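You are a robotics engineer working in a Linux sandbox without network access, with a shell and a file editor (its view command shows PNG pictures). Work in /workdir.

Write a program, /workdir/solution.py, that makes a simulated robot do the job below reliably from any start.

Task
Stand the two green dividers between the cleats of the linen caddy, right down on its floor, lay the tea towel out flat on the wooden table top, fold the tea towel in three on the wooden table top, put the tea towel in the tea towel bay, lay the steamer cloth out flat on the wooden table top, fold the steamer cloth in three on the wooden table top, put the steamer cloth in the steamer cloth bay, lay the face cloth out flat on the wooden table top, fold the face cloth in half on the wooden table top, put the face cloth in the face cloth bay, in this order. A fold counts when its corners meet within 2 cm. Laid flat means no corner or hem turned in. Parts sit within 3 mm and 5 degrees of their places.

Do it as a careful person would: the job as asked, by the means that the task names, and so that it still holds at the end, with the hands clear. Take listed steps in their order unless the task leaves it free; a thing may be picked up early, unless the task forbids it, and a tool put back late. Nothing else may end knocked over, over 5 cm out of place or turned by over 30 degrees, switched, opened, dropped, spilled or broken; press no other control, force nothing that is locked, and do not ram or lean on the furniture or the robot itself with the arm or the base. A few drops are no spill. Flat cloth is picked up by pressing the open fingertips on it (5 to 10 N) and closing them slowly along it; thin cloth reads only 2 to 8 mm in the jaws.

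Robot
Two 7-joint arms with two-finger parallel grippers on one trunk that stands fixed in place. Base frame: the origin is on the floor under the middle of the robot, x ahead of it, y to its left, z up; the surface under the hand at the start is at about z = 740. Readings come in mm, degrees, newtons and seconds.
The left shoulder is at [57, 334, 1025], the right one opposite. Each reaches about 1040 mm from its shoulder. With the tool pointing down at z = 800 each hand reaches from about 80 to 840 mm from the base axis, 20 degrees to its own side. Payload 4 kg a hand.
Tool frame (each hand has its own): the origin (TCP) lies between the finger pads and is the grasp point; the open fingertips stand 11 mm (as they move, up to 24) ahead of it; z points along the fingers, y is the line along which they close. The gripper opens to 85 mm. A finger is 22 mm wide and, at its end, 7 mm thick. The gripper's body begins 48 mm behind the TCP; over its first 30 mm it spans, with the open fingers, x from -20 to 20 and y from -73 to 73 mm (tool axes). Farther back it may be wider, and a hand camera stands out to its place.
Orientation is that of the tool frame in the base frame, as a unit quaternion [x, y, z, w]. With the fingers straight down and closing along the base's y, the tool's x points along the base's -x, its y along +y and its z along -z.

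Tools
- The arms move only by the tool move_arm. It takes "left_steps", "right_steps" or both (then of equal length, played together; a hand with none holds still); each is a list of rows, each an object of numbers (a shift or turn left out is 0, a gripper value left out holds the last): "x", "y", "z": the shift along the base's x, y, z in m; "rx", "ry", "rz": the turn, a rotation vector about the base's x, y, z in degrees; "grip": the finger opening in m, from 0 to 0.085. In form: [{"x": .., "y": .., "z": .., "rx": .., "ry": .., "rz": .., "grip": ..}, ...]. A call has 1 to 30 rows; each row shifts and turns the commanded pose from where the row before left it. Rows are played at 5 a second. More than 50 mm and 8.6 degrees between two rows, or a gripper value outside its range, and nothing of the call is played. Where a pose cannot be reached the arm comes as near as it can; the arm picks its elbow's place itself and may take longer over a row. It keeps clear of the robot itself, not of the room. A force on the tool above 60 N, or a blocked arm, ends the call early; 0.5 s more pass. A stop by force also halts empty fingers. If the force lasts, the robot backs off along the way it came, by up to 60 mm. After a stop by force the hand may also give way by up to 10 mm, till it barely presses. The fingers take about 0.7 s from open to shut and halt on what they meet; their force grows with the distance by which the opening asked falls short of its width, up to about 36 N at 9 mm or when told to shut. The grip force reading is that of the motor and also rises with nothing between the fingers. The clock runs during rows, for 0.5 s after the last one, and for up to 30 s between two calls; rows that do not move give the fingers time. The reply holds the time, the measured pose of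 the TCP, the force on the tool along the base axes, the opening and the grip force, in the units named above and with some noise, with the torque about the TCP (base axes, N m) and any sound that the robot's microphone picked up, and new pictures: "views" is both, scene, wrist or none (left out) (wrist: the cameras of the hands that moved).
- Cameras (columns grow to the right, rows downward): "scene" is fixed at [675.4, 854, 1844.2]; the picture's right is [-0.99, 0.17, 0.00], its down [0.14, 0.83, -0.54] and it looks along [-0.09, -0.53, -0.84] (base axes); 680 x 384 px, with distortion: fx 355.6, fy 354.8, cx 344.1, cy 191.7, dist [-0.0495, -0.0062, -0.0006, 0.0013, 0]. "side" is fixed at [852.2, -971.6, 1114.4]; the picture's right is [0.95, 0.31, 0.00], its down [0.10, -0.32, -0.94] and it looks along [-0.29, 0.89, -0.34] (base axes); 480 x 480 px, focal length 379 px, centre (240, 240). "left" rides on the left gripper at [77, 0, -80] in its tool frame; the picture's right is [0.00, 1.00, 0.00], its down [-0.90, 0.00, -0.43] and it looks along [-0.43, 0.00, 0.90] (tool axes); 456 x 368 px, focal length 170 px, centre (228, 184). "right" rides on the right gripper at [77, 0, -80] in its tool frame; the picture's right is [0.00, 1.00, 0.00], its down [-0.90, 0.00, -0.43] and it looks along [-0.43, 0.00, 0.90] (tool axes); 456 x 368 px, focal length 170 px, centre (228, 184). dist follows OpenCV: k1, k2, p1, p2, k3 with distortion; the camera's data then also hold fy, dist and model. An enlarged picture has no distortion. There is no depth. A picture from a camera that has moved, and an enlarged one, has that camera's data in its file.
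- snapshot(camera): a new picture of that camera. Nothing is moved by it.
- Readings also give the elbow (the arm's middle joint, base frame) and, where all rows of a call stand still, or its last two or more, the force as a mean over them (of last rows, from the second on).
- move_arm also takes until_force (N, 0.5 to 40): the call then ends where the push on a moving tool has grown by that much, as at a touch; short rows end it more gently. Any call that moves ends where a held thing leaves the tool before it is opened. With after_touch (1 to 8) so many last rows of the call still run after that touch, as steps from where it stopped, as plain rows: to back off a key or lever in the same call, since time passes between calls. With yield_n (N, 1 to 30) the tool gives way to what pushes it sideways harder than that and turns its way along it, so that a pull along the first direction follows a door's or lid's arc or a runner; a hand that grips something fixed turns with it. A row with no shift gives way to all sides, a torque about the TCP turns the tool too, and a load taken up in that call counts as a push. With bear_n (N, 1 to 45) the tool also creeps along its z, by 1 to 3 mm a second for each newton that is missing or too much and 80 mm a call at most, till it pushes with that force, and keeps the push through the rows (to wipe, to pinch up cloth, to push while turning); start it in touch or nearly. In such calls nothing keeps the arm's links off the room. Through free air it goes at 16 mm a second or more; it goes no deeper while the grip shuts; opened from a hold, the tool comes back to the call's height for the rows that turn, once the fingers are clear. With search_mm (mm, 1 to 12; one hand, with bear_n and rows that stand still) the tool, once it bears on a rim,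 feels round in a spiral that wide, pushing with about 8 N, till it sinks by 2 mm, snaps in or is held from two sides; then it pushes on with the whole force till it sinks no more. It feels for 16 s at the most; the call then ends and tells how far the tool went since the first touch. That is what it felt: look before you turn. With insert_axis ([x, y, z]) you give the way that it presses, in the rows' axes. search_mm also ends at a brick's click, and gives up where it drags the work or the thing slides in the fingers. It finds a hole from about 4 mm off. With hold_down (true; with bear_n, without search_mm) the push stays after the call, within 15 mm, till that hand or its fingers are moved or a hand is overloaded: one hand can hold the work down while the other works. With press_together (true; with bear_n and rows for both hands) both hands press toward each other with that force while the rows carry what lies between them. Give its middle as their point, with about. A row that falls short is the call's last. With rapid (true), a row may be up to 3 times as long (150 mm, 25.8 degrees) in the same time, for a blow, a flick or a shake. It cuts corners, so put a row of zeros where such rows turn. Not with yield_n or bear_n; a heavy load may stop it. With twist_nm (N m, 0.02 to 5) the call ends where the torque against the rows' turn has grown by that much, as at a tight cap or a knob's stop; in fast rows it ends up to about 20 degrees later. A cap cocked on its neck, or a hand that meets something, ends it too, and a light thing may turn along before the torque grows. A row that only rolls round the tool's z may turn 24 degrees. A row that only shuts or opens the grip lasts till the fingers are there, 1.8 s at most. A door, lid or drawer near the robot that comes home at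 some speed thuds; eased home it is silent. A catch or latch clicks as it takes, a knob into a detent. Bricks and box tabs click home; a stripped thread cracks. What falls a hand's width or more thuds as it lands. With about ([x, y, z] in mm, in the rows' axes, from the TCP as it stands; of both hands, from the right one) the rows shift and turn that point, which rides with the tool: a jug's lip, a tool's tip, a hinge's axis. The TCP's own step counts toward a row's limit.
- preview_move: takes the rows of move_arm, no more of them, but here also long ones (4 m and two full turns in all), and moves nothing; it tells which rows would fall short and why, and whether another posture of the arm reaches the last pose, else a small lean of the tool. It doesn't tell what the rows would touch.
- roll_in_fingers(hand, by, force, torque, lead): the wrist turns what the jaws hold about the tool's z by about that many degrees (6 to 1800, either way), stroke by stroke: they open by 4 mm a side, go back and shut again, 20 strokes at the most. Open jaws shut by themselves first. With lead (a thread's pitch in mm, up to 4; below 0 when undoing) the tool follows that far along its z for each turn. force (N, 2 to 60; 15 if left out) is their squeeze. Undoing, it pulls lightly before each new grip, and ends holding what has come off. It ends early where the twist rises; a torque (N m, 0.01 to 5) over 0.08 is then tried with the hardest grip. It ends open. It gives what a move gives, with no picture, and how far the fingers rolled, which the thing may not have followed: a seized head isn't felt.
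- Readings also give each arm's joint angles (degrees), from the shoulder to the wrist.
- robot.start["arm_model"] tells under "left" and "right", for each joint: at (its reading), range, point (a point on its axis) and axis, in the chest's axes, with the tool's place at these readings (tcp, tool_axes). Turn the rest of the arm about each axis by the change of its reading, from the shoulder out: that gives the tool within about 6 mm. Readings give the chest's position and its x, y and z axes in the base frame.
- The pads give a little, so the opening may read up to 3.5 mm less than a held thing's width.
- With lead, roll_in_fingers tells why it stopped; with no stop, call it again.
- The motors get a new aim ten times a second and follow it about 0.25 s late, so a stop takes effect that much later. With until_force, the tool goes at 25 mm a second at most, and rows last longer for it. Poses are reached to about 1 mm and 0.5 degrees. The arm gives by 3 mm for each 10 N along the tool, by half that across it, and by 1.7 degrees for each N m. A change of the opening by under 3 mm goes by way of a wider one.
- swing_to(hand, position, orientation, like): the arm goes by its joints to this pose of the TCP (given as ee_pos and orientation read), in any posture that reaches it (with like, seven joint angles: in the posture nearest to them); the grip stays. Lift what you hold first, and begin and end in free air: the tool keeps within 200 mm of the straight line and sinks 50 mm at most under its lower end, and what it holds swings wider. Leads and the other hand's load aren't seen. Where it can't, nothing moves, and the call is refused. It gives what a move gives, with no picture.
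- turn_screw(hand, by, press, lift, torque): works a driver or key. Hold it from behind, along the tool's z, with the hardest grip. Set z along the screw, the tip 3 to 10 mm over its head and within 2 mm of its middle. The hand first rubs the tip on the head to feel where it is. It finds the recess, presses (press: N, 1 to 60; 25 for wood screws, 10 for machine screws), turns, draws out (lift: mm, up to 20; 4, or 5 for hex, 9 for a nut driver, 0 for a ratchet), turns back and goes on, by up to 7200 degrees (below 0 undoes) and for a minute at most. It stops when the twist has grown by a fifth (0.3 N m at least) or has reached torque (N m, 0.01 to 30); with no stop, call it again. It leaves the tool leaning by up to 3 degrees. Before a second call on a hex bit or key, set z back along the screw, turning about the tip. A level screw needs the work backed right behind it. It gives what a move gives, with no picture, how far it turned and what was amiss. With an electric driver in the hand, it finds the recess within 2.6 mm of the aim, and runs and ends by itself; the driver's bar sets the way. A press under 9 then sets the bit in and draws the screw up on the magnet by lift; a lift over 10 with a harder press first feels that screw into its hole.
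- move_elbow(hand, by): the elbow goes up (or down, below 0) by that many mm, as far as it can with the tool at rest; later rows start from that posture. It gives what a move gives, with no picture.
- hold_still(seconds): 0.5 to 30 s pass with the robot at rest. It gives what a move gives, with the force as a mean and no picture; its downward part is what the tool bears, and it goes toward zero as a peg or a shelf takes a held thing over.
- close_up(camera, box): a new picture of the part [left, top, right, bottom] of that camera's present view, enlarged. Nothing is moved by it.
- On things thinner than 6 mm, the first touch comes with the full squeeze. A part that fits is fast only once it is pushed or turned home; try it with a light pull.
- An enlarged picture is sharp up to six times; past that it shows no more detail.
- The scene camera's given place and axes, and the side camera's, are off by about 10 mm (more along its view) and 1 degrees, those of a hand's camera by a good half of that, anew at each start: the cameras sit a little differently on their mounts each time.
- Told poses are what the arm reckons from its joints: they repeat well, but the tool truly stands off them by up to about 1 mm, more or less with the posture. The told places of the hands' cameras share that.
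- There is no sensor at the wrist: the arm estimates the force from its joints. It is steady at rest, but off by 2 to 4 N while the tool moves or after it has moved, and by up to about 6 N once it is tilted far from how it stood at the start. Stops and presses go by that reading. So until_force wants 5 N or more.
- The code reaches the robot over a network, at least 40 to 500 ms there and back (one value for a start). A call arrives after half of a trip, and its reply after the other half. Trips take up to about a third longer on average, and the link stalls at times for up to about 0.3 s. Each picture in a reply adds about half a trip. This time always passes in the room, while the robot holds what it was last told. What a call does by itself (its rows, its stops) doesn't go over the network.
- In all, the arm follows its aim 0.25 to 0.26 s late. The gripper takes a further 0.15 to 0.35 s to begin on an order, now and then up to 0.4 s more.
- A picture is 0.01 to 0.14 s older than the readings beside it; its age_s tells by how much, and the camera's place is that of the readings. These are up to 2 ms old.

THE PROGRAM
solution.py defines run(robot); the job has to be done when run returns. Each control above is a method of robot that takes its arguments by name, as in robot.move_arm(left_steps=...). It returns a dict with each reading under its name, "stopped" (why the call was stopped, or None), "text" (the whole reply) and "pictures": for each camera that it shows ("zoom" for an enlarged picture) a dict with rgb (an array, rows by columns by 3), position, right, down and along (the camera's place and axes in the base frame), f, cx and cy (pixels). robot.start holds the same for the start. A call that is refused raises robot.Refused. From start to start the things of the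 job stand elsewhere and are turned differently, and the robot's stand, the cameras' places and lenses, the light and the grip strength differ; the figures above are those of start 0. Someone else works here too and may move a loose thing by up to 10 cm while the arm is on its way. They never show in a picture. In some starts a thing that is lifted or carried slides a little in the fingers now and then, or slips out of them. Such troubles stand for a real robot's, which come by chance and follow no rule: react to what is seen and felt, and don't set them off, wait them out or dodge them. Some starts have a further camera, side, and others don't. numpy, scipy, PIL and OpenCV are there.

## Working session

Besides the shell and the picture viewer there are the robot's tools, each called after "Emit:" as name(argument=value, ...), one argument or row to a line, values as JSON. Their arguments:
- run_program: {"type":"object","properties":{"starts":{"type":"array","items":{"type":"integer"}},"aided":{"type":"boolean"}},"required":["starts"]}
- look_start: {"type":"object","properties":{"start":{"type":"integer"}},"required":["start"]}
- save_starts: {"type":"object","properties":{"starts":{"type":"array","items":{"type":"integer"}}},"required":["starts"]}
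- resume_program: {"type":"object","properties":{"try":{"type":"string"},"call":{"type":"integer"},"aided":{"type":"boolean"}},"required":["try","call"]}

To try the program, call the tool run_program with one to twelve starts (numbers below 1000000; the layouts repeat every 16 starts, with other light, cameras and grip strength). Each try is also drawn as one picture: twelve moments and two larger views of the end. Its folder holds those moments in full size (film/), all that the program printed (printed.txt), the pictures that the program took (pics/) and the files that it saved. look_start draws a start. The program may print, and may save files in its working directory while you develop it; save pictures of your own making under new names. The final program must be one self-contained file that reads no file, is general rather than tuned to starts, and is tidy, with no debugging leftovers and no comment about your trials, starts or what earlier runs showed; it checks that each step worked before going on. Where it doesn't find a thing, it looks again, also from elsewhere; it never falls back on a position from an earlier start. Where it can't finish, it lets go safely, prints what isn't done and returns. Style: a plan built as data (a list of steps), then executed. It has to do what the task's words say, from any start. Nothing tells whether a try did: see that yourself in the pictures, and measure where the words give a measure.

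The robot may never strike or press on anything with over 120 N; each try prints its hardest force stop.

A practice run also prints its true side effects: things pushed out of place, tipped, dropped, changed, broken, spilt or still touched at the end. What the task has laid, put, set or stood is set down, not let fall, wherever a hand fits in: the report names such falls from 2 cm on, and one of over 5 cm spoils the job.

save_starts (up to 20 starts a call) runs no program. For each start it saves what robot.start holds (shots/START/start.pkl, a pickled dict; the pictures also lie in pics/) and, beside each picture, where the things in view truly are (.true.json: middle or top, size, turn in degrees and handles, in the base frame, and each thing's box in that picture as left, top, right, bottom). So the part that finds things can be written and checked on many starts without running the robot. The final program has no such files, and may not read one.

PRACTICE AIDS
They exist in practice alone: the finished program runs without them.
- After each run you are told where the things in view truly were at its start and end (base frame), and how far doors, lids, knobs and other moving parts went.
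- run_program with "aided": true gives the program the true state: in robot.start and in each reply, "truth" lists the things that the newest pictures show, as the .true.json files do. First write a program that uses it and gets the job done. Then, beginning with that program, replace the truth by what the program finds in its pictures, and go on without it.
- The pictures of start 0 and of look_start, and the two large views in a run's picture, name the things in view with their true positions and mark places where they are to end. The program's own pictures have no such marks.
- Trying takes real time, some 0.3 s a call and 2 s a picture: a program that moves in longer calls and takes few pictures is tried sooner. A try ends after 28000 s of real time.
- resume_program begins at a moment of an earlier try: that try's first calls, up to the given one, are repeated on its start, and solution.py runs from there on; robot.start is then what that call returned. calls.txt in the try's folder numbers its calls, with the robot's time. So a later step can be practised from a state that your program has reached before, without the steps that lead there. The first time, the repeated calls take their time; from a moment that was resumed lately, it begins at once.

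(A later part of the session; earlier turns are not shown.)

```bash
cd /workdir; cat dev/p7_cloth.py dev/p8_plan.py
```

```text
# ---------------------------------------------------------------- laying out, folding and stowing

Lay = namedtuple("Lay", "centre held corners by_hem")
Fault = namedtuple("Fault", "depth xy inward corner")
AHEAD = np.array([1.0, 0.0])
STRAIGHT = 8.0
CORNER_DEPTH, CORNER_BITE = 15.0, Bite(38.0, 0.0, 24)
INSET, SWEEP = 53.0, 3.0
STOW_BITE = Bite(44.0, 4.0, 0, force=7.0)
ARC = ((0.08, 0.2), (0.25, 0.38), (0.5, 0.45), (0.75, 0.38), (0.92, 0.2), (1, 0))


def descent(end, way, hang, turn, span=None, floor=0.0, drag=30.0):
    """Stations that let a cloth hanging this long down while drawing it out along a way, the fingers stopping at end."""
    return [Station(end - way * (hang + drag) * back, floor + z, turn, span)
            for back, z in ((1, hang + 14), (0.9, hang - 10), (0.65, 0.66 * hang), (0.15, 0.13 * hang + 4), (0, 8))]


def ascent(middle, top):
    """Stations that lift a cloth from where it was pinched and bring it to the top station."""
    return [Station(middle, min(90, 0.5 * top.z)),
            Station(middle + 0.15 * (top.xy - middle), 0.8 * top.z, top.turn / 3),
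            Station(middle + 0.6 * (top.xy - middle), top.z, top.turn * 2 / 3), top._replace(span=None)]


def hang_routes(middle, body, lays):
    """Routes that lift a cloth whose body lies this way from the fingers and lay it by one of the (cost, end, way, hang) lays."""
    routes = []
    for cost, end, way, hang in lays:
        shortest = wrap(heading(-way) - heading(body))
        for turn in (shortest, shortest - math.copysign(360, shortest)):
            if abs(turn) < 215:
                down = descent(end, way, hang, turn, drag=45.0)[:-1] + [Station(end, 24, turn), Station(end - SWEEP * way, 8, turn)]
                routes.append((cost + 0.1 * abs(turn), ascent(middle, down[0]) + down))
    return routes


def misses_at(bench, tip):
    return sum(length(xy - tip.xy) < 60 for xy in bench.misses)


def cornerness(bench, cloth, shape):
    """For each tip of the outline, how likely it is a corner that the fingers can get, and what the last lay made of it."""
    lay = bench.last_lay.get(cloth)
    likely = np.array([0.65 * math.exp(-((tip.angle - 88) / 17) ** 2) for tip in shape.tips])
    places, roles = np.array([tip.xy for tip in shape.tips]), [None] * len(likely)
    if lay and length(shape.centre - lay.centre) < 130:
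        distances = np.linalg.norm(places[:, None] - lay.held, axis=-1)
        if distances.min(0).max() < 50:
            trailing = distances.sum(1).argmax()
            likely[trailing] = 0.7 + likely[trailing] / 2
            for k, corner in zip(distances.argmin(0), lay.corners):
                likely[k] = max(likely[k], 0.9 * corner)
            roles = ["held" if distance < 50 else "trailed" if not lay.by_hem and length(xy - places[trailing]) < 45 else None
                     for xy, distance in zip(places, distances.min(1))]
    return likely * [0.6 ** max(misses_at(bench, tip) - 1, 0) for tip in shape.tips], roles


def corner_holds(bench, cloth, tips):
    """The holds and the bite that raise a ridge across these tips; deeper ones where the fingers have come up empty."""
    misses = min(max(misses_at(bench, tip) for tip in tips), 3)
    bite = CORNER_BITE._replace(opening=CORNER_BITE.opening + 2 * (cloth.thickness - 2) + 6 * misses)
    return [Hold(tip.xy + tip.inward * (CORNER_DEPTH + 3 * misses), tip.inward) for tip in tips], bite


def hem_candidates(shape, cloth, likely, roles):
    """Pairs of tips that may be the ends of one hem, as (score, first, second), the best first."""
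    pairs = []
    for (i, a), (j, b) in itertools.permutations(enumerate(shape.tips), 2):
        chord, run = length(b.xy - a.xy), (b.index - a.index) % len(shape.outline)
        if 125 < chord < cloth.length + 10 and run < 1.7 * chord and max(likely[i], likely[j]) > 0.55:
            bulge = np.abs((shape.stretch_of(a.index, a.index + run) - a.xy) @ across(unit(b.xy - a.xy))).max()
            straight = math.exp(-(bulge / (0.12 * chord)) ** 2)
            whole = max(weight * math.exp(-((chord - side + 6) / 16) ** 2) for side, weight in ((cloth.width, 1), (cloth.length, 0.5)))
            reach = min(chord / cloth.width, 1) - 0.5 * (chord > cloth.width + 10)
            futile = bool(roles[i]) == bool(roles[j]) if "trailed" in roles else roles[i] == roles[j] == "held"
            pairs.append((likely[i] + likely[j] + 0.5 * straight + 0.5 * whole * (0.4 + 0.6 * straight) + 0.7 * reach - 0.8 * futile, i, j))
    return sorted(pairs, reverse=True)


def lay_down(bench, cloth, grip, stations, hang, corners, by_hem):
    """Draw the hanging cloth out along the stations, undo the pinch, and note where the held tips are."""
    grip.carry(stations, 200)
    end, way = stations[-1], unit(stations[-1].xy - stations[0].xy)
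    held = np.array([tips_of(bench.arms.aim[hand])[:2] - INSET * turned(f.inward, end.turn) + (SWEEP + 8) * way for hand, f in grip.fingers.items()])
    grip.unpinch(cloth, end.turn, (SWEEP + 8) * way)
    bench.last_lay[cloth] = Lay(end.xy - way * (hang / 2 - 20), held, corners, by_hem)
    bench.places[cloth] = bench.last_lay[cloth].centre


def hang_by_tip(bench, cloth, shape, lays, turn_over=False):
    """Lift the cloth by its likeliest corner and draw it out on the table; its lowest point, a corner, trails."""
    likely, roles = cornerness(bench, cloth, shape)
    best = (-math.inf, None, 0.0)
    for k in np.argsort(-likely):
        score = 150 * likely[k] + 0.2 * length(shape.tips[k].xy - shape.centre) - 90 * (roles[k] == "held")
        if score > best[0]:
            (hold,), bite = corner_holds(bench, cloth, [shape.tips[k]])
            routes = [(cost + abs(skew) / 2, route) for skew in (0, 40, -40)
                      for cost, route in hang_routes(middle_of([hold], bite), turned(hold.inward, skew + 180 * turn_over), lays)]
            grip = choose_grip(bench, shape, [hold], bite, routes)
            if grip and score - grip.cost > best[0]:
                best = (score - grip.cost, grip, likely[k])
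    _, grip, corner = best
    if grip is None:
        raise Trouble("no tip of the %s is in reach" % cloth.name)
    grip.take(cloth, shape, 45)
    grip.carry(grip.route[:4], 250)
    lay_down(bench, cloth, grip, grip.route[4:], diagonal(cloth), [corner > 0.7 and not turn_over], False)


def diagonal(cloth):
    """How far the cloth hangs below fingers that hold one corner."""
    return math.hypot(cloth.length, cloth.width) - INSET


def hang_by_hem(bench, cloth, shape):
    """Lift the cloth by two tips of one hem, draw that taut and lay the cloth out; False if no such hem is in reach."""
    likely, roles = cornerness(bench, cloth, shape)
    area, hang = work_area(bench), cloth.length - 0.7 * INSET
    lays = [(0, area.point((INSET + 12 - area.size[0] / 2, 0)), -AHEAD, hang), (10, area.point((hang + 10 - area.size[0] / 2, 0)), AHEAD, hang)]
    best = (-math.inf, None, ())
    for score, i, j in hem_candidates(shape, cloth, likely, roles)[:6]:
        if score > max(best[0], 1.9):
            holds, bite = corner_holds(bench, cloth, [shape.tips[i], shape.tips[j]])
            routes = hang_routes(middle_of(holds, bite), across(unit(holds[1].xy - holds[0].xy)), lays)
            grip = choose_grip(bench, shape, holds, bite, routes)
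            if grip and score - grip.cost / 300 > best[0]:
                best = (score - grip.cost / 300, grip, (i, j))
    _, grip, pair = best
    if grip is None:
        return False
    grip.take(cloth, shape, 35)
    grip.carry(grip.route[:4], 250)
    most = cloth.length - 1.4 * INSET + 25
    span = grip.stretch(grip.route[3], most)
    aside = np.array([0.0, max(span + 1.6 * INSET - area.size[1], 0) / 2])
    down = [station._replace(xy=station.xy + aside, span=span) for station in grip.route[4:]]
    whole = min(abs(span + 1.4 * INSET - side) for side in (cloth.width, cloth.length)) < 22
    lay_down(bench, cloth, grip, down if grip.paths(down) else grip.route[4:], hang, [whole or likely[k] > 0.7 for k in pair], span < most - 10)
    return True


def turned_in(shape):
    """Where the outline falls short of its frame, the deepest place first."""
    faults = []
    for k, corner in enumerate(shape.frame):
        way, back = (unit(shape.frame[(k + step) % 4] - corner) for step in (1, -1))
        inward = unit(way + back)
        faults.append(Fault(((shape.outline - corner) @ inward).min(), corner, inward, True))
        side = corner + np.outer(np.arange(35, shape.sides[k] - 35, 5), way)
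        if len(side):
            depths = -shape.depth(side)
            faults.append(Fault(depths.max(), side[depths.argmax()], across(way), False))
    return sorted(faults, key=lambda fault: -fault.depth)


def is_spread(shape, cloth, leeway):
    return np.abs(shape.size_errors(cloth.length, cloth.width)).max() < leeway and shape.area > (1 - leeway / 200) * cloth.length * cloth.width


def is_flat(shape, cloth):
    return is_spread(shape, cloth, 12) and turned_in(shape)[0].depth < STRAIGHT


def stroke_out(bench, cloth, shape, fault):
    """Pin the cloth with one finger and stroke what is turned up outward with the other."""
    grip = choose_grip(bench, shape, [Hold(fault.xy - 6 * fault.inward, fault.inward)], Bite(min(2 * fault.depth + 26, 84.0), -1.5, 20))
    if grip:
        grip.hover(0.0)
        grip.stroke(np.linspace(0, grip.bite.opening, round(grip.bite.opening / 6)), 1 + cloth.thickness, 6)
        bench.arms.go({hand: bench.within_reach(hand, raised(bench.arms.aim[hand], 60)) for hand in grip.fingers})
    return bool(grip)


def pinch_out(bench, cloth, shape, fault):
    """Pinch a ridge into a curled corner, which straightens it, and draw that flat again."""
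    hold, bite = Hold(fault.xy + 9 * fault.inward, fault.inward), Bite(38.0, 0.0, 12, crosswise=True, force=7.0)
    grip = fault.corner and fault.depth < 18 and choose_grip(bench, shape, [hold], bite)
    if grip:
        grip.take(cloth, shape, 15)
        grip.unpinch(cloth)
    return bool(grip)


def mend(bench, cloth, shape, tried):
    """Work on the worst fault of a cloth that is spread out, in a way not yet tried there in vain; False if there is none."""
    fault = turned_in(shape)[0]
    if is_spread(shape, cloth, 20) and STRAIGHT <= fault.depth < 32 and len(tried) < 6:
        for remedy in (pinch_out, stroke_out):
            if not any(used is remedy and length(fault.xy - old.xy) < 45 and fault.depth > old.depth - 3 for used, old in tried):
                tried.append((remedy, fault))
                if remedy(bench, cloth, shape, fault):
                    return True
    return False


def lane(bench, cloth):
    """The lay that draws a cloth out along the work area by one tip."""
    area = work_area(bench)
    return 0, area.point((diagonal(cloth) + 15 - area.size[0] / 2, 0)), AHEAD, diagonal(cloth)


def take_out(bench, cloth):
    """Lift a cloth that lies badly in its bay back onto the table."""
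    shape, bay = cloth_in_bay(bench, cloth), bay_of(bench, cloth)
    if shape is None:
        return
    spots = bay.point([(aside * (cloth.bay_width / 2 - 35), along) for aside in (-1, 0, 1) for along in range(-90, 91, 10)])
    spot, way = spots[np.argmax(shape.depth(spots))], across(bearing(bay.angle))
    hold = Hold(spot - 22 * way, way, CADDY_FLOOR)
    down = descent(*lane(bench, cloth)[1:], 0.0)
    grip = choose_grip(bench, shape, [hold], Bite(44.0, 0.0, 0), [(0, [Station(spot, down[0].z)] + down)])
    if grip is None:
        raise Trouble("the %s is out of reach in the caddy" % cloth.name)
    bench.doubted = shape.centre
    grip.take(cloth, shape, 20)
    grip.carry(grip.route, 200)
    grip.let_go()


def make_room(bench, cloth):
    """Have this cloth on the table, and move the others out of the work area, each to the freest lane."""
    area = work_area(bench)
    for _ in range(5):
        plan = overview(bench, bench.caddy.point((40, 560)), 500)
        shapes = {c: shape for c in CLOTHS[CLOTHS.index(cloth):] if (shape := cloth_on_table(bench, plan, c))}
        bench.places.update({c: shape.centre for c, shape in shapes.items()})
        in_the_way = [c for c in shapes if c is not cloth and area.holds(plan.places(shapes[c].mask), 20).sum() * plan.cell ** 2 > 800]
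        if not in_the_way:
            return None if cloth in shapes else take_out(bench, cloth)
        other, lays = in_the_way[0], []
        taken = sum(shape.mask for c, shape in shapes.items() if c is not other)
        for y in np.arange(bench.high[1] - 110, area.centre[1] + 270, -30):
            end = np.array([bench.low[0] + 70 + diagonal(other), y])
            track = end - np.array([(0, 0), (0.7, 0.36), (1, 0), (0.7, -0.36)]) * diagonal(other)
            lays.append(((taken * plan.inside(track)).sum() * plan.cell ** 2 / 100, end, AHEAD, diagonal(other)))
        hang_by_tip(bench, other, find_cloth(bench, other), sorted(lays, key=lambda lay: lay[0])[:2])
    raise Trouble("there is no room on the table")


def lay_flat(bench, cloth):
    """Hang and draw out the cloth, by one tip or by a hem, and mend it, till it lies flat where it can be folded."""
    make_room(bench, cloth)
    tried, areas = [], []
    for _ in range(24):
        shape = find_cloth(bench, cloth)
        if is_flat(shape, cloth) and folding_grip(bench, cloth, shape):
            return
        if not mend(bench, cloth, shape, tried):
            tried, areas = [], areas + [shape.area]
            stalled = len(areas) > 3 and max(areas[-3:]) < 1.03 * max(areas[:-3])
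            if stalled or not hang_by_hem(bench, cloth, shape):
                hang_by_tip(bench, cloth, shape, [lane(bench, cloth)], turn_over=stalled and is_spread(shape, cloth, 20))
                areas = []
    raise Trouble("the %s would not lie flat" % cloth.name)


def folding_grip(bench, cloth, shape):
    """The easiest grip that folds a flat cloth so that it can then be stowed, with the way it draws; None if there is none."""
    bite, grips = Bite(36.0 + 2 * cloth.thickness, 0.0, 0), []
    for k in range(4):
        a, b, c, d = np.roll(shape.frame, -k, 0)
        way, run = unit(c + d - a - b), length(c + d - a - b) / 2
        if run > cloth.length - 30:
            inset, ridge = 14 * unit(b - a), bite.opening / 2
            holds = [Hold(start + (end - start) / cloth.layers + side * inset - ridge * way, way) for start, end, side in ((a, d, 1), (b, c, -1))]
            middle = middle_of(holds, bite)
            if cloth.layers == 3:
                travel = (c + d) / 2 - ridge * way - middle
                route = [Station(middle + share * travel, 8 + rise * length(travel)) for share, rise in ARC]
            else:
                route = [Station(middle - ridge * way, run / 4)] + descent(middle + way * (run / 2 - 2 * ridge), way, run / 2 - ridge, 0.0, floor=cloth.thickness)
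            grip = choose_grip(bench, shape, holds, bite, [(20 * (1 + way[0]), route)])
            later = grip and stowing_grip(bench, cloth, shape, c, d)
            if later:
                grips.append((grip.cost + later.cost, k, grip, way))
    return min(grips)[2:] if grips else None


def fold(bench, cloth):
    """Pinch a crease across the cloth and draw it over: from a third to the far hem, or from the middle till both halves trail."""
    shape = find_cloth(bench, cloth)
    choice = is_flat(shape, cloth) and folding_grip(bench, cloth, shape)
    if not choice:
        raise Undone("the %s no longer lies flat within reach" % cloth.name)
    grip, way = choice
    grip.take(cloth, shape, 8)
    grip.carry(grip.route, 120)
    grip.let_go(0.43 * grip.bite.opening * way)
    bench.creases[cloth], bench.places[cloth] = way, grip.route[-1].xy - way * cloth.length / cloth.layers / 2
    if not is_folded(find_cloth(bench, cloth), cloth):
        raise Undone("the corners of the %s do not meet" % cloth.name)


def is_folded(shape, cloth):
    width = cloth.length / cloth.layers
    errors = shape.size_errors(cloth.width, width)
    return -25 < errors.min() and errors.max() < 20 and shape.area < (cloth.width + 12) * (width + 18)


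def stowing_grip(bench, cloth, shape, a, b):
    """The grip that takes a folded cloth by its creased edge, which runs counterclockwise from a to b, into its bay."""
    along, width, bay = unit(b - a), cloth.length / cloth.layers, bay_of(bench, cloth)
    holds = [Hold(corner + side * 25 * along - 8 * across(along), across(along)) for corner, side in ((a, 1), (b, -1))]
    bite = STOW_BITE
    middle, routes = middle_of(holds, bite), []
    for side in (-1, 1):
        way = side * bearing(bay.angle)
        turn = wrap(heading(-way) - heading(across(along)))
        down = descent(bay.centre + way * (width / 2 - 20), way, width - 22, turn, floor=CADDY_FLOOR, drag=-8)
        high = CADDY_FLOOR + DIVIDER_HEIGHT + width + 15
        up = [Station(middle + across(along) * width * share, z, turn * turning) for share, z, turning in ((0.15, 0.5 * width, 0), (0.35, high, 0), (0.35, high, 0.5))]
        routes.append((0.3 * abs(turn), up + [down[0]._replace(z=high)] + down))
    return choose_grip(bench, shape, holds, bite, routes)


def stow(bench, cloth):
    """Pinch all layers at the creased edge, carry the cloth hanging and lay it into its bay."""
    bench.search_caddy(SEATED_DIVIDERS)
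    shape = find_cloth(bench, cloth)
    crease = np.argmax((shape.frame + np.roll(shape.frame, -1, 0)) @ bench.creases[cloth])
    grips = (stowing_grip(bench, cloth, shape, *np.roll(shape.frame, -k, 0)[:2]) for k in (crease, crease + 2))
    grip = is_folded(shape, cloth) and next(filter(None, grips), None)
    if not grip:
        raise Undone("the %s no longer lies folded within reach" % cloth.name)
    grip.take(cloth, shape, 22)
    grip.carry(grip.route[:4], 150)
    grip.carry(grip.route[4:], 80)
    grip.let_go(3 * unit(grip.route[-1].xy - grip.route[-2].xy))
    shape = cloth_in_bay(bench, cloth)
    if not (shape and is_folded(shape, cloth) and bay_of(bench, cloth).holds(shape.outline, 6).all()):
        raise Undone("the %s does not lie folded in its bay" % cloth.name)


# ---------------------------------------------------------------- the plan

Step = namedtuple("Step", "words action subject tries")

PLAN = [
    Step("find the table and the caddy", Bench.survey, (), 3),
    Step("stand a divider between the far cleats", seat_divider, ("far",), 8),
    Step("stand a divider between the near cleats", seat_divider, ("near",), 8),
    Step("lay the tea towel out flat", lay_flat, (TEA_TOWEL,), 14),
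    Step("fold the tea towel in three", fold, (TEA_TOWEL,), 6),
    Step("put the tea towel in its bay", stow, (TEA_TOWEL,), 6),
    Step("lay the steamer cloth out flat", lay_flat, (STEAMER_CLOTH,), 14),
    Step("fold the steamer cloth in three", fold, (STEAMER_CLOTH,), 6),
    Step("put the steamer cloth in its bay", stow, (STEAMER_CLOTH,), 6),
    Step("lay the face cloth out flat", lay_flat, (FACE_CLOTH,), 14),
    Step("fold the face cloth in half", fold, (FACE_CLOTH,), 6),
    Step("put the face cloth in its bay", stow, (FACE_CLOTH,), 6),
]


def run(robot):
    bench, failures, index = Bench(robot), Counter(), 0
    while index < len(PLAN) and failures[index] < PLAN[index].tries:
        step = PLAN[index]
        try:
            step.action(bench, *step.subject)
            index += 1
        except (Trouble, robot.Refused) as trouble:
            print("%s: %s" % (step.words, trouble))
            failures[index] += 1
            bench.free_hands()
            if isinstance(trouble, Undone):
                index = [other.subject for other in PLAN].index(step.subject)
    bench.free_hands()
    for step in PLAN[index:]:
        print("not done:", step.words)
```

```bash
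cd /workdir; cat dev/dbg.py dev/r2.py dev/rs.py dev/v2.py dev/lk.sh dev/seq.py dev/looks.py mk.sh; ls runs/033_start38 | head -30
```

```text
# ---- development helpers
import time, pickle, json
import os, builtins
_LOG = open('log.txt', 'w', buffering=1)
def print(*a, **k): builtins.print(*a, **k, file=_LOG)
def say(*a): builtins.print(*a); print(*a)
class Spy:
    def __init__(s, robot, verbose=True):
        s._r = robot; s.start = robot.start; s.Refused = robot.Refused; s.truth = {}; s.n = 0; s.verbose = verbose; s.t0 = time.time(); s.clock = 0
        s._take(robot.start)
    def _take(s, r):
        seen = {}
        for t in r.get('truth', []) or []: seen.setdefault(t['name'], []).append(t)
        s.truth.update(seen)
        s.clock = r.get('clock', s.clock)
    def __getattr__(s, name):
        f = getattr(s._r, name)
        def call(**kw):
            s.n += 1
            r = f(**kw); s._take(r)
            if s.verbose and 'clock' in r:
                hands = [h for h in HANDS if h + '_steps' in kw or kw.get('hand') == h]
                o = {k: v for k, v in kw.items() if k in ('until_force', 'bear_n', 'rapid')}
                n = max([len(kw.get(h + '_steps', [])) for h in HANDS])
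                print('  #%d t=%.1f real=%.0f %s %d %s' % (s.n, r['clock'], time.time() - s.t0, name, n, o or ''), ' | '.join('%s %s F%s o%.1f/%.0f j%s' % (h[0].upper(), r[h + '_ee_pos'], r[h + '_force'], r[h + '_opening'], r[h + '_finger_force'], np.round(r[h + '_joint angles']).astype(int).tolist()) for h in hands))
                if r['stopped']: print('     STOP', r['stopped'][:110])
                for l in r['text'].split('\n'):
                    if 'reach' in l or 'sound' in l or 'clear' in l or 'heard' in l: print('     !', l[:200])
            return r
        return call
    def corners(s, name, show=True):
        t = s.truth[name][0]
        if show: print('  TRUTH', name, np.array(t['own_corners']).astype(int).tolist(), t['lies_open'], t['top_z'])
        return np.array(t['own_corners'])
    def zoom(s, cam, P, half):
        c = s.start['pictures'].get(cam) if 'pictures' in s.start else None
        if c is None or c.get('rgb') is None:
            if not hasattr(s, '_cams'): s._cams = {}
            if cam not in s._cams: s._cams[cam] = s.snapshot(camera=cam)['pictures'][cam]
            c = s._cams[cam]
        d = np.array(P) - c['position']; z = d @ c['along']
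        u = c['cx'] + c['f'] * (d @ c['right']) / z; v = c['cy'] + c['f'] * (d @ c['down']) / z
        H, W = c['rgb'].shape[:2]; hv = c['f'] * half / z; hu = hv * W / H
        box = [int(max(0, u - hu)), int(max(0, v - hv)), int(min(W, u + hu)), int(min(H, v + hv))]
        return s.close_up(camera=cam, box=box)
def V(*a): return np.array(a, float)


import traceback
DATA = []; T_END = 1150; STATE = dict(step='', variant=None)
def truth_line(robot, name):
    if name not in robot.truth: return ''
    t = robot.truth[name][0]; c = np.array(t['own_corners'])
    return '%s open %.2f top %d sides %s' % (c.astype(int).tolist(), t['lies_open'], t['top_z'], [round(length(c[k] - c[k - 1])) for k in range(4)])
def record(bench, cloth, s, hand):
    DATA.append(dict(name=cloth.name, pic=s.plan.view.picture, mount=bench.mount[hand], truth=bench.robot.truth.get(cloth.name, [None])[0], low=s.plan.low, high=s.plan.low + np.array(s.mask.shape) * 0.8, z=s.plan.z - cloth.thickness,
                     table=(bench.low, bench.high), caddy=tuple(bench.caddy), lay=bench.last_lay.get(cloth) and tuple(bench.last_lay[cloth]), n=bench.robot.n, acts=[], step=STATE['step'], variant=STATE['variant'], bay=hand == 'right'))
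    STATE['variant'] = None
    pickle.dump(DATA, open('looks.pkl', 'wb'))
    print('LOOK', len(DATA) - 1, STATE['step'], cloth.name, 'area %.2f' % (s.area / cloth.length / cloth.width), 'sides', np.round(s.sides), 'fault', round(turned_in(s)[0][0]), truth_line(bench.robot, cloth.name))
class Enough(BaseException): pass
_find = find_cloth
def find_cloth(bench, cloth):
    if bench.robot.clock > T_END: raise Enough()
    s = _find(bench, cloth); record(bench, cloth, s, 'left'); return s
_inbay = cloth_in_bay
def cloth_in_bay(bench, cloth):
    s = _inbay(bench, cloth)
    if s: record(bench, cloth, s, 'right')
    return s
_stroke = Grip.stroke
_take = Grip.take
def take(self, *a):
    _take(self, *a); print('NOTE grip', [(self.arms.opening(h), round(self.arms.state[h + '_finger_force'])) for h in self.fingers])
Grip.take = take
def stroke(self, openings, height, force, *more):
    kind = 'take' if openings[0] > 0 else 'out' if self.bite.tilt < 0 else 'unpinch'
    print('STROKE', kind, [(h, np.round(f.hold.xy).tolist(), round(f.yaw), round(math.degrees(math.acos(min(1, -self.touches[h].pose.rot.apply(UP)[2]))))) for h, f in self.fingers.items()], 'turn', round(self.route[-1].turn), 'end', np.round(self.route[-1].xy), 'cost', round(self.cost))
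    _stroke(self, openings, height, force, *more)
    if kind == 'unpinch': return
    if DATA: DATA[-1]['acts'].append(([(h, f.place, f.inward) for h, f in self.fingers.items()], self.bite.opening, [self.arms.opening(h) for h in self.fingers])); DATA[-1]['bite'] = tuple(self.bite) + (CORNER_DEPTH,); DATA[-1]['op'] = STATE.get('op'); pickle.dump(DATA, open('looks.pkl', 'wb'))
    print('OPEN', STATE.get('op'), [self.arms.opening(h) for h in self.fingers], STATE.get('pinch', ''))
Grip.stroke = stroke
def tagged(name):
    f = globals()[name]
    def g(*a, **k):
        STATE['op'] = name + ('_over' if k.get('turn_over') else ''); return f(*a, **k)
    g.__name__ = name; globals()[name] = g
for _n in 'hang_by_tip hang_by_hem stroke_out pinch_out take_out'.split(): tagged(_n)
_stretch = Grip.stretch
def stretch(self, station, most):
    a = self.span(); s = _stretch(self, station, most); print('SPAN', round(a), round(s)); return s
Grip.stretch = stretch
K = int(os.getcwd().split('start')[-1]) if 'start' in os.getcwd() else 0
def logged(step):
    def action(bench, *a):
        STATE['step'] = STATE['op'] = step.action.__name__
        try: step.action(bench, *a)
        except Trouble as e: print('TROUBLE', type(e).__name__, round(bench.robot.clock), step.words, e); STATE['trail'] = STATE.get('trail', '') + '!'; raise
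        print('DONE', round(bench.robot.clock), step.words); STATE['trail'] = STATE.get('trail', '') + dict(survey='s', seat_divider='d', lay_flat='L', fold='F', stow='P')[step.action.__name__]
    return step._replace(action=action)
PLAN = [logged(s) for s in PLAN]
_run = run
def run(robot):
    try: _run(Spy(robot))
    except Enough: pass
    except Exception as e:
        print(traceback.format_exc()); say('FAIL', repr(e)[:200])
    say(STATE.get('trail'))
def resumed(robot, run, look):
    k = int(run.split('/')[1])
    class R:
        def __getattr__(s, n): return getattr(robot, n)
    r = R(); st = pickle.load(open('/workdir/shots/%d/start.pkl' % (k % 16), 'rb'))
    r.start = dict({a: st[a] for a in ('arm_model', 'chest position')}, **robot.start)
    spy = Spy(r); b = Bench(spy)
    D = pickle.load(open('/workdir/runs/%s_start%s/looks.pkl' % tuple(run.split('/')), 'rb')); d = D[look]
    b.mount['left'] = [e for e in D if not e['bay']][0]['mount']
    if any(e['bay'] for e in D): b.mount['right'] = [e for e in D if e['bay']][0]['mount']
    (b.low, b.high), b.caddy, b.z = d['table'], Box(*d['caddy']), d['z']
    cloth = [c for c in CLOTHS if c.name == d['name']][0]
    b.places[cloth] = (d['low'] + d['high']) / 2
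    return b, cloth
def guarded(f):
    def run(robot):
        try: f(robot)
        except Enough: pass
        except Exception as e: print(traceback.format_exc()); say('FAIL', repr(e)[:200])
    return run
T_END = 1050
_r = K % 3
CLOTHS = CLOTHS[_r:] + CLOTHS[:_r]
PLAN = PLAN[:3] + PLAN[3 + 3 * _r:] + PLAN[3:3 + 3 * _r]
#!/bin/sh
grep -E "^(LOOK|VARIANT|TROUBLE|DONE|SPAN|OPEN|NOTE)" /workdir/runs/$1_start$2/log.txt | sed -e 's/lay_flat //; s/ sides \[[0-9, ]*\]$//; s/, /,/g; s/ towel//; s/ cloth//' | cut -c1-${W:-170}
import pickle,sys,glob
for f in sorted(glob.glob('/workdir/runs/%s_start*/looks.pkl'%sys.argv[1])):
    D=pickle.load(open(f,'rb')); out=[]; last=None
    for i,d in enumerate(D):
        if d['name']!=last: out.append('|%s@%d'%(d['name'][:3],i)); last=d['name']
        op={'hang_by_tip':'T','hang_by_tip_over':'O','hang_by_hem':'H','pinch_out':'p','stroke_out':'s','fold':'F','stow':'P','take_out':'X',None:'.'}.get(d.get('op'),'?')
        miss='*' if d['acts'] and op not in 's' and min(d['acts'][0][2])<0.5 else ''
        out.append('%s%s%s'%(round(100*d['truth']['lies_open']) if d['truth'] else '',op,miss))
    print(f.split('start')[1].split('/')[0],' '.join(out))
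exec(open('/workdir/dev/lib.py').read())
def shape_of(d):
    cl=[c for c in CLOTHS if c.name==d['name']][0]
    class B: caddy=Box(*d['caddy'])
    p=Plan(View(d['pic'],d['mount']), d['low'], d['high']-0.4, d['z']+cl.thickness, 0.8)
    if d.get('bay'): return cl, Shape(p, max(itertools.islice(blobs(fabric(p, cl)), 4), key=lambda m: (m & p.inside(bay_of(B,cl).corners())).sum()))
    return cl, cloth_on_table(B, p, cl)
def draw(d, tag, size=270, half=240):
    cl,s=shape_of(d); m=(s.outline.min(0)+s.outline.max(0))/2; cell=2*half/size
    v=View(d['pic'],d['mount']); p=Plan(v,m-half,m+half,d['z']+cl.thickness,cell/2)
    im=cv2.resize(p.rgb[::-1,::-1],(size,size),interpolation=cv2.INTER_AREA).copy()
    P=lambda xy: tuple(np.int32(np.round((m+half-np.asarray(xy)[:2])[::-1]/cell)).tolist())
    if d['truth']:
        for q in d['truth']['own_corners']: cv2.circle(im,P(q),4,(255,0,0))
    for acts,op,res in d['acts']:
        for (h,xy,inw),r in zip(acts,res):
            col=(0,255,0) if r>0.5 else (255,255,0)
            cv2.line(im,P(xy),P(xy-inw*max(op,5)),col,1); cv2.circle(im,P(xy),2,col,-1); cv2.putText(im,'%s%.1f'%(h[0],r),P(xy+(6,-6)),0,0.35,col)
    cv2.putText(im,'%s a%.2f o%.2f f%d'%(tag,s.area/cl.length/cl.width,d['truth']['lies_open'] if d['truth'] else 0,turned_in(s)[0][0]),(2,10),0,0.38,(255,255,255))
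    cv2.putText(im,'%d,%d'%tuple(m),(2,size-4),0,0.35,(255,255,255))
    return im
if __name__=='__main__':
    ims=[]; size=int(os.environ.get('S',250)); half=int(os.environ.get('H',240))
    for a in sys.argv[2:]:
        r,*rest=a.split(':'); D=pickle.load(open('/workdir/runs/%s_start%s/looks.pkl'%tuple(r.split('/')),'rb'))
        ks=range(len(D)) if not rest else [k for part in rest[0].split(',') for k in (range(int(part.split('-')[0]),min(len(D),int(part.split('-')[-1])+1)))]
        ims+=[draw(D[k],'%s.%d'%(r.split('/')[1],k),size,half) for k in ks]
    show(ims,int(sys.argv[1]))
#!/bin/sh
cd /workdir; rm -rf /tmp/var; mkdir /tmp/var; F=""; for f in "$@"; do F="$F dev/$f.py"; done; cat dev/p[0-9]_*.py dev/dbg.py $F > solution.py; python3 -m py_compile solution.py && wc -l solution.py
calls.txt
film
film.png
log.txt
looks.pkl
pics
printed.txt
solution.py
```

```bash
cd /workdir; python3 dev/seq.py 033; cat runs/033_start32/log.txt | head -60
```

```text
33 |fac@0 37T |tea@1 25T 37T 41T 38T 38T 38T 38H 67H 95p 95s 95H 95p 96H 97. 97F 35. 35P 33. |ste@19 25T 62H 79H 30T 29T* 29T 28T 33T 28T 49H 69H 68H 70H 72H 75H 81H
34 |fac@0 34T |ste@1 32T 52T 73H 93s 92p 90H* 91H 94. 94F 38. 38H 69H 71H 73H 94p 94. 94F 38. 38H 73H 94p 94s 94. 94F 38. 38P 34. |fac@28 57T* 57T 58T 57T 56T 56T 56T 49H 56H 100p
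35 |fac@0 38T 39T 53H 94s 98s 100. 100F 51. 51P 53. |tea@10 24T 36T 41H 59H 92H 96. 96F 34. 34P 29. |ste@20 25T 44T 53H 83H 95p 95s 94. 94F 40. 40H 63T 54H 53H 57H 55H
36 |fac@0 38T |tea@1 25T 28T 39H 51T 62H 88H 97H 99. 99F 34. 34P 39. 39X 49T 48H 89H 97p 98H 98. 98F 33. 33P 33. |ste@24 21T 38H 62H 62H 92s 93p 93s 94H 97. 97F 41. 41H 61H 93p 93. 93F 35. 35P 33.
38 |fac@0 38T 40T 39T 45T* 44H 53H 53H 100. 100F 51. 51P 51. |tea@12 23H 55H 96p 96p 96H 97p 97. 97F 34. 34P 31. |ste@23 42T 53T 76H 98. 98F 40. 40H 57H 64H 92s 90s 91H* 91s 90H 93s 92s 92H 92H 96.
40 |fac@0 36T |ste@1 31T 62H 84H 95. 95F 37. 37H 54H 94. 94F 35. 35P 32. |fac@14 45T 30T 39H 44H 47T 53T 55H 76H 90H 100. 100F 52. 52P 49. |tea@28 25T 34T 41H 94H 98. 98F 33. 33P 33.
41 |fac@0 38T 51T* 51T* 51T 73H 59T* 59T* 59T 59T 88H 88H 88H 100. 100F 51. 51P 55. |tea@17 25T 42T 65T 57H 84H 98. 98F 33. 33P 34. |ste@27 32T 59T 75H 98. 98F 35. 35P 34.
42 |fac@0 38T |tea@1 27T 38T 30T 43T 46H 53H 68H 60T 46T 50T 38T 50T 43T 44H 75H 97s 97p 97. 97F 33. 33P 32. |ste@23 21T 51T 70H 90H 93s 95H 95s 95H 97s 96H 98s 96O 34T 31T 35H
43 |fac@0 36T |tea@1 24T |ste@2 24T 39T 63H* 67H 97p 96. 96F 33. 33P 31. |fac@12 40T 51T 51T 50T 51T 46H 89H 100. 100F 51. 51P 53. |tea@24 34T 39T 53T 38T 43T 42T 42T 41T 46T 41T 53T 40T 37T
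44 |fac@0 37T 54H 99p 100s 100p 100H 99p 100s 100s 100. 100F 52. 52P 53. |tea@14 29T 78H 96s 96H* 95s 95p 95s 94H* 94H 99. 99F 33. 33P 32. |ste@28 36T 77H 45T 75H 78H* 80H 97. 97F 38. 38P 34.
46 |fac@0 38T |ste@1 28T 70H 98. 98F 36. 36P 34. |fac@8 48T 41T 62T 38T 38T 39T 49H 76H 31T 50H* 51H 100. 100F 51. 51P 51. |tea@24 24T 36T 49H 72H 74H 69H 77H 75H 79H 75T 73H
  #1 t=7.9 real=8 swing_to 0  L [520.0, 400.2, 1130.0] F[-0.2, 1.7, -0.4] o85.1/0 j[-15, 8, -4, 85, -3, 69, 11]
  #2 t=16.6 real=18 swing_to 0  R [520.3, -250.3, 1130.3] F[0.8, 0.4, -0.7] o85.1/0 j[12, 8, 0, 85, 4, 70, -13]
  #5 t=20.5 real=25 move_arm 12  L [608.3, 383.7, 973.1] F[-0.2, 2.4, 0.5] o85.1/0 j[11, 33, 14, 77, 8, 67, -77] | R [588.0, -254.8, 971.8] F[0.0, 0.6, 0.8] o85.1/0 j[-8, 32, -13, 80, -8, 65, 76]
  #8 t=24.5 real=30 move_arm 12  L [475.7, 377.0, 935.1] F[2.2, 2.1, 0.6] o85.1/0 j[-29, 11, -23, 126, 3, 20, 5] | R [455.7, -263.7, 934.9] F[2.5, 0.2, 0.3] o85.1/0 j[37, 8, 26, 129, 6, 20, -17]
  #11 t=28.1 real=36 move_arm 12  L [658.4, 368.4, 953.2] F[0.1, 1.0, -0.5] o85.1/0 j[-29, 49, -43, 61, 17, 75, 71] | R [637.7, -272.5, 952.5] F[0.8, -0.6, 0.7] o85.1/0 j[33, 44, 40, 68, -13, 73, -74]
  #14 t=30.8 real=40 move_arm 7  L [606.0, 303.7, 786.1] F[-1.0, 2.8, -0.5] o0.0/31 j[-14, 53, -31, 83, 31, 53, 49]
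  #15 t=32.9 real=43 move_arm 11 {'until_force': 7} L [605.7, 303.3, 763.6] F[1.7, 0.8, 2.1] o0.0/30 j[-14, 55, -30, 84, 32, 50, 48]
     STOP stopped in row 7 (left hand): the force on the tool changed by as much as was asked; the commanded pose now li
  #16 t=34.4 real=45 move_arm 4  L [605.3, 304.6, 935.9] F[0.9, 0.9, -0.6] o0.0/31 j[-16, 42, -35, 74, 24, 72, 55]
DONE 34 find the table and the caddy
  #17 t=41.2 real=54 move_arm 22  R [581.4, -328.3, 990.6] F[0.2, -0.1, -0.1] o85.1/0 j[-9, 32, -8, 74, -4, 75, 94]
  #20 t=45.6 real=61 move_arm 14  R [543.6, -22.9, 1064.6] F[0.2, 0.1, 0.2] o85.1/0 j[42, 30, 11, 65, 1, 76, -33]
  #22 t=47.8 real=64 move_arm 6  R [532.9, -58.1, 950.2] F[0.9, 0.0, 0.1] o85.1/0 j[40, 30, 10, 87, 1, 54, -32]
  #25 t=50.5 real=69 move_arm 4  R [541.6, -58.0, 819.8] F[0.1, -0.2, 1.1] o23.0/0 j[34, 46, 7, 82, -6, 53, -25]
  #26 t=51.6 real=70 move_arm 2  R [541.8, -58.2, 815.2] F[-0.4, 0.6, 1.7] o23.0/0 j[34, 46, 7, 82, -6, 52, -25]
  #28 t=53.8 real=74 move_arm 6 {'until_force': 7} R [540.9, -57.9, 787.9] F[-0.1, -1.2, 2.4] o23.0/0 j[33, 49, 7, 82, -7, 50, -25]
  #29 t=54.9 real=76 move_arm 2  R [541.6, -58.6, 787.9] F[-0.7, -0.6, 0.8] o23.0/0 j[33, 48, 7, 83, -7, 49, -25]
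  #30 t=56.0 real=77 move_arm 2  R [541.4, -57.4, 786.9] F[-0.4, 0.5, 0.7] o23.0/0 j[33, 48, 7, 83, -7, 49, -25]
  #31 t=57.1 real=78 move_arm 2  R [541.7, -57.4, 788.1] F[-0.1, 0.5, 0.2] o23.0/0 j[33, 49, 7, 82, -7, 50, -26]
  #32 t=58.8 real=80 move_arm 2  R [541.6, -57.5, 787.9] F[0.1, 0.0, 0.5] o12.2/40 j[33, 49, 7, 82, -7, 50, -26]
  #33 t=60.8 real=84 move_arm 15  R [564.7, -106.1, 849.7] F[1.8, 0.5, 0.6] o0.0/31 j[29, 42, 4, 83, 2, 53, -6]
     STOP stopped in row 7 (right hand): the held thing left the tool; the commanded pose is now the measured one
  #34 t=62.7 real=86 move_arm 3  R [563.7, -105.5, 920.3] F[0.3, 0.4, -0.4] o30.1/0 j[29, 37, 4, 78, 2, 63, -6]
TROUBLE Trouble 63 stand a divider between the far cleats the divider did not go down between the cleats
stand a divider between the far cleats: the divider did not go down between the cleats
  #35 t=65.8 real=90 move_arm 12  R [583.7, -323.4, 988.5] F[0.5, 1.3, 0.6] o84.8/0 j[-14, 33, -18, 74, 2, 74, 89]
  #38 t=70.2 real=97 move_arm 14  R [543.3, -24.0, 1065.2] F[-0.1, 0.0, 0.3] o84.8/0 j[37, 29, 2, 66, 6, 76, -36]
  #40 t=72.4 real=100 move_arm 6  R [519.4, -36.6, 950.6] F[0.9, -0.2, 0.6] o84.8/0 j[36, 30, 1, 86, 7, 54, -33]
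  #42 t=74.3 real=103 move_arm 4  R [538.8, -39.0, 949.8] F[0.4, 0.1, -0.1] o84.8/0 j[37, 32, 3, 83, 6, 56, -39]
  #44 t=76.1 real=106 move_arm 4  R [539.0, -36.6, 951.0] F[1.1, 0.6, 0.6] o84.8/0 j[36, 31, 2, 83, 7, 55, -34]
  #46 t=78.0 real=109 move_arm 4  R [540.0, -38.3, 949.8] F[0.4, -0.6, 1.1] o84.8/0 j[37, 32, 3, 82, 6, 56, -40]
  #49 t=80.6 real=113 move_arm 4  R [555.4, -46.3, 820.2] F[0.6, 0.3, 0.5] o22.7/0 j[29, 48, -1, 77, 0, 56, -31]
  #50 t=81.6 real=115 move_arm 2  R [554.7, -46.4, 815.0] F[-0.1, 0.7, 1.8] o22.7/0 j[30, 48, 0, 77, 1, 55, -31]
  #52 t=83.8 real=118 move_arm 6 {'until_force': 7} R [554.4, -46.5, 788.0] F[-0.1, 0.3, 2.3] o22.7/0 j[29, 50, 0, 78, 0, 51, -31]
  #53 t=84.9 real=120 move_arm 2  R [554.4, -46.4, 788.1] F[-0.1, 0.1, 2.1] o22.7/0 j[29, 50, 0, 78, 0, 51, -31]
  #54 t=86.4 real=122 move_arm 2  R [554.6, -46.2, 788.0] F[-0.4, 0.5, 1.2] o0.0/32 j[29, 50, 0, 78, 0, 51, -31]
  #55 t=89.1 real=125 move_arm 3  R [554.9, -46.3, 865.8] F[-0.6, 0.6, 1.5] o22.7/0 j[30, 44, 0, 74, 0, 61, -31]
TROUBLE Trouble 89 stand a divider between the far cleats the fingers missed the divider
stand a divider between the far cleats: the fingers missed the divider
  #56 t=93.4 real=130 move_arm 14  R [583.6, -323.6, 990.0] F[0.5, 0.0, 0.2] o84.8/0 j[-20, 35, -28, 73, 8, 75, 84]
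  #59 t=97.9 real=138 move_arm 14  R [543.0, -23.1, 1065.9] F[0.7, -0.2, 0.1] o84.8/0 j[33, 30, -6, 65, 10, 76, -39]
  #61 t=100.2 real=141 move_arm 6  R [519.0, -37.7, 950.4] F[-1.1, -1.0, 0.5] o84.8/0 j[32, 30, -7, 86, 12, 54, -38]
  #63 t=102.0 real=144 move_arm 4  R [535.1, -38.0, 950.7] F[-0.7, -0.6, 0.2] o84.8/0 j[33, 31, -4, 83, 12, 56, -44]
  #66 t=104.2 real=148 move_arm 4  R [541.3, -41.9, 949.9] F[-0.6, -0.8, 1.5] o84.8/0 j[32, 32, -4, 82, 11, 57, -43]
  #68 t=106.0 real=151 move_arm 4  R [540.0, -39.0, 951.1] F[0.1, -0.4, -0.3] o84.8/0 j[31, 32, -6, 83, 11, 56, -38]
  #70 t=107.9 real=154 move_arm 4  R [539.7, -40.3, 949.5] F[0.2, 0.3, 0.2] o84.8/0 j[33, 32, -4, 82, 11, 57, -44]
  #73 t=110.0 real=158 move_arm 4  R [540.1, -41.4, 950.7] F[0.3, -0.2, 0.2] o84.8/0 j[32, 32, -4, 82, 11, 57, -43]
  #76 t=112.7 real=162 move_arm 4  R [554.4, -45.1, 819.4] F[1.5, -0.6, -0.7] o22.7/0 j[26, 48, -7, 77, 6, 55, -35]
  #77 t=113.8 real=164 move_arm 2  R [553.9, -45.4, 815.2] F[0.8, -0.6, 1.1] o22.7/0 j[26, 49, -7, 77, 6, 55, -35]
  #79 t=116.0 real=167 move_arm 6 {'until_force': 7} R [554.3, -45.5, 787.5] F[1.3, -0.9, 1.8] o22.7/0 j[26, 51, -6, 78, 6, 52, -35]
  #80 t=117.1 real=169 move_arm 2  R [553.8, -45.7, 787.4] F[-0.3, -0.1, 0.0] o22.7/0 j[26, 51, -6, 78, 6, 51, -35]
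  #81 t=118.8 real=171 move_arm 2  R [554.0, -45.7, 787.5] F[0.0, -0.1, -0.2] o0.0/32 j[26, 50, -6, 78, 6, 51, -35]
  #82 t=120.4 real=173 move_arm 3  R [553.7, -45.7, 868.2] F[2.2, -0.2, 1.0] o22.7/0 j[26, 44, -7, 74, 5, 62, -34]
TROUBLE Trouble 120 stand a divider between the far cleats the fingers missed the divider
stand a divider between the far cleats: the fingers missed the divider
  #83 t=123.9 real=177 move_arm 14  R [584.5, -324.3, 989.6] F[-0.3, 1.8, 0.5] o85.1/0 j[-24, 37, -36, 73, 13, 75, 80]
  #86 t=128.4 real=185 move_arm 14  R [541.9, -24.2, 1064.5] F[0.9, 0.9, 1.3] o85.1/0 j[29, 30, -13, 65, 14, 77, -42]
  #88 t=130.7 real=188 move_arm 6  R [520.3, -38.1, 951.1] F[0.8, 0.7, 0.8] o85.1/0 j[29, 30, -11, 86, 16, 56, -48]
  #91 t=132.8 real=192 move_arm 4  R [538.7, -41.7, 949.9] F[0.8, 1.4, 0.8] o85.1/0 j[28, 32, -11, 83, 16, 57, -46]
  #94 t=135.0 real=196 move_arm 4  R [540.7, -43.5, 950.3] F[-0.1, 0.9, 1.2] o85.1/0 j[28, 32, -11, 83, 16, 57, -45]
```

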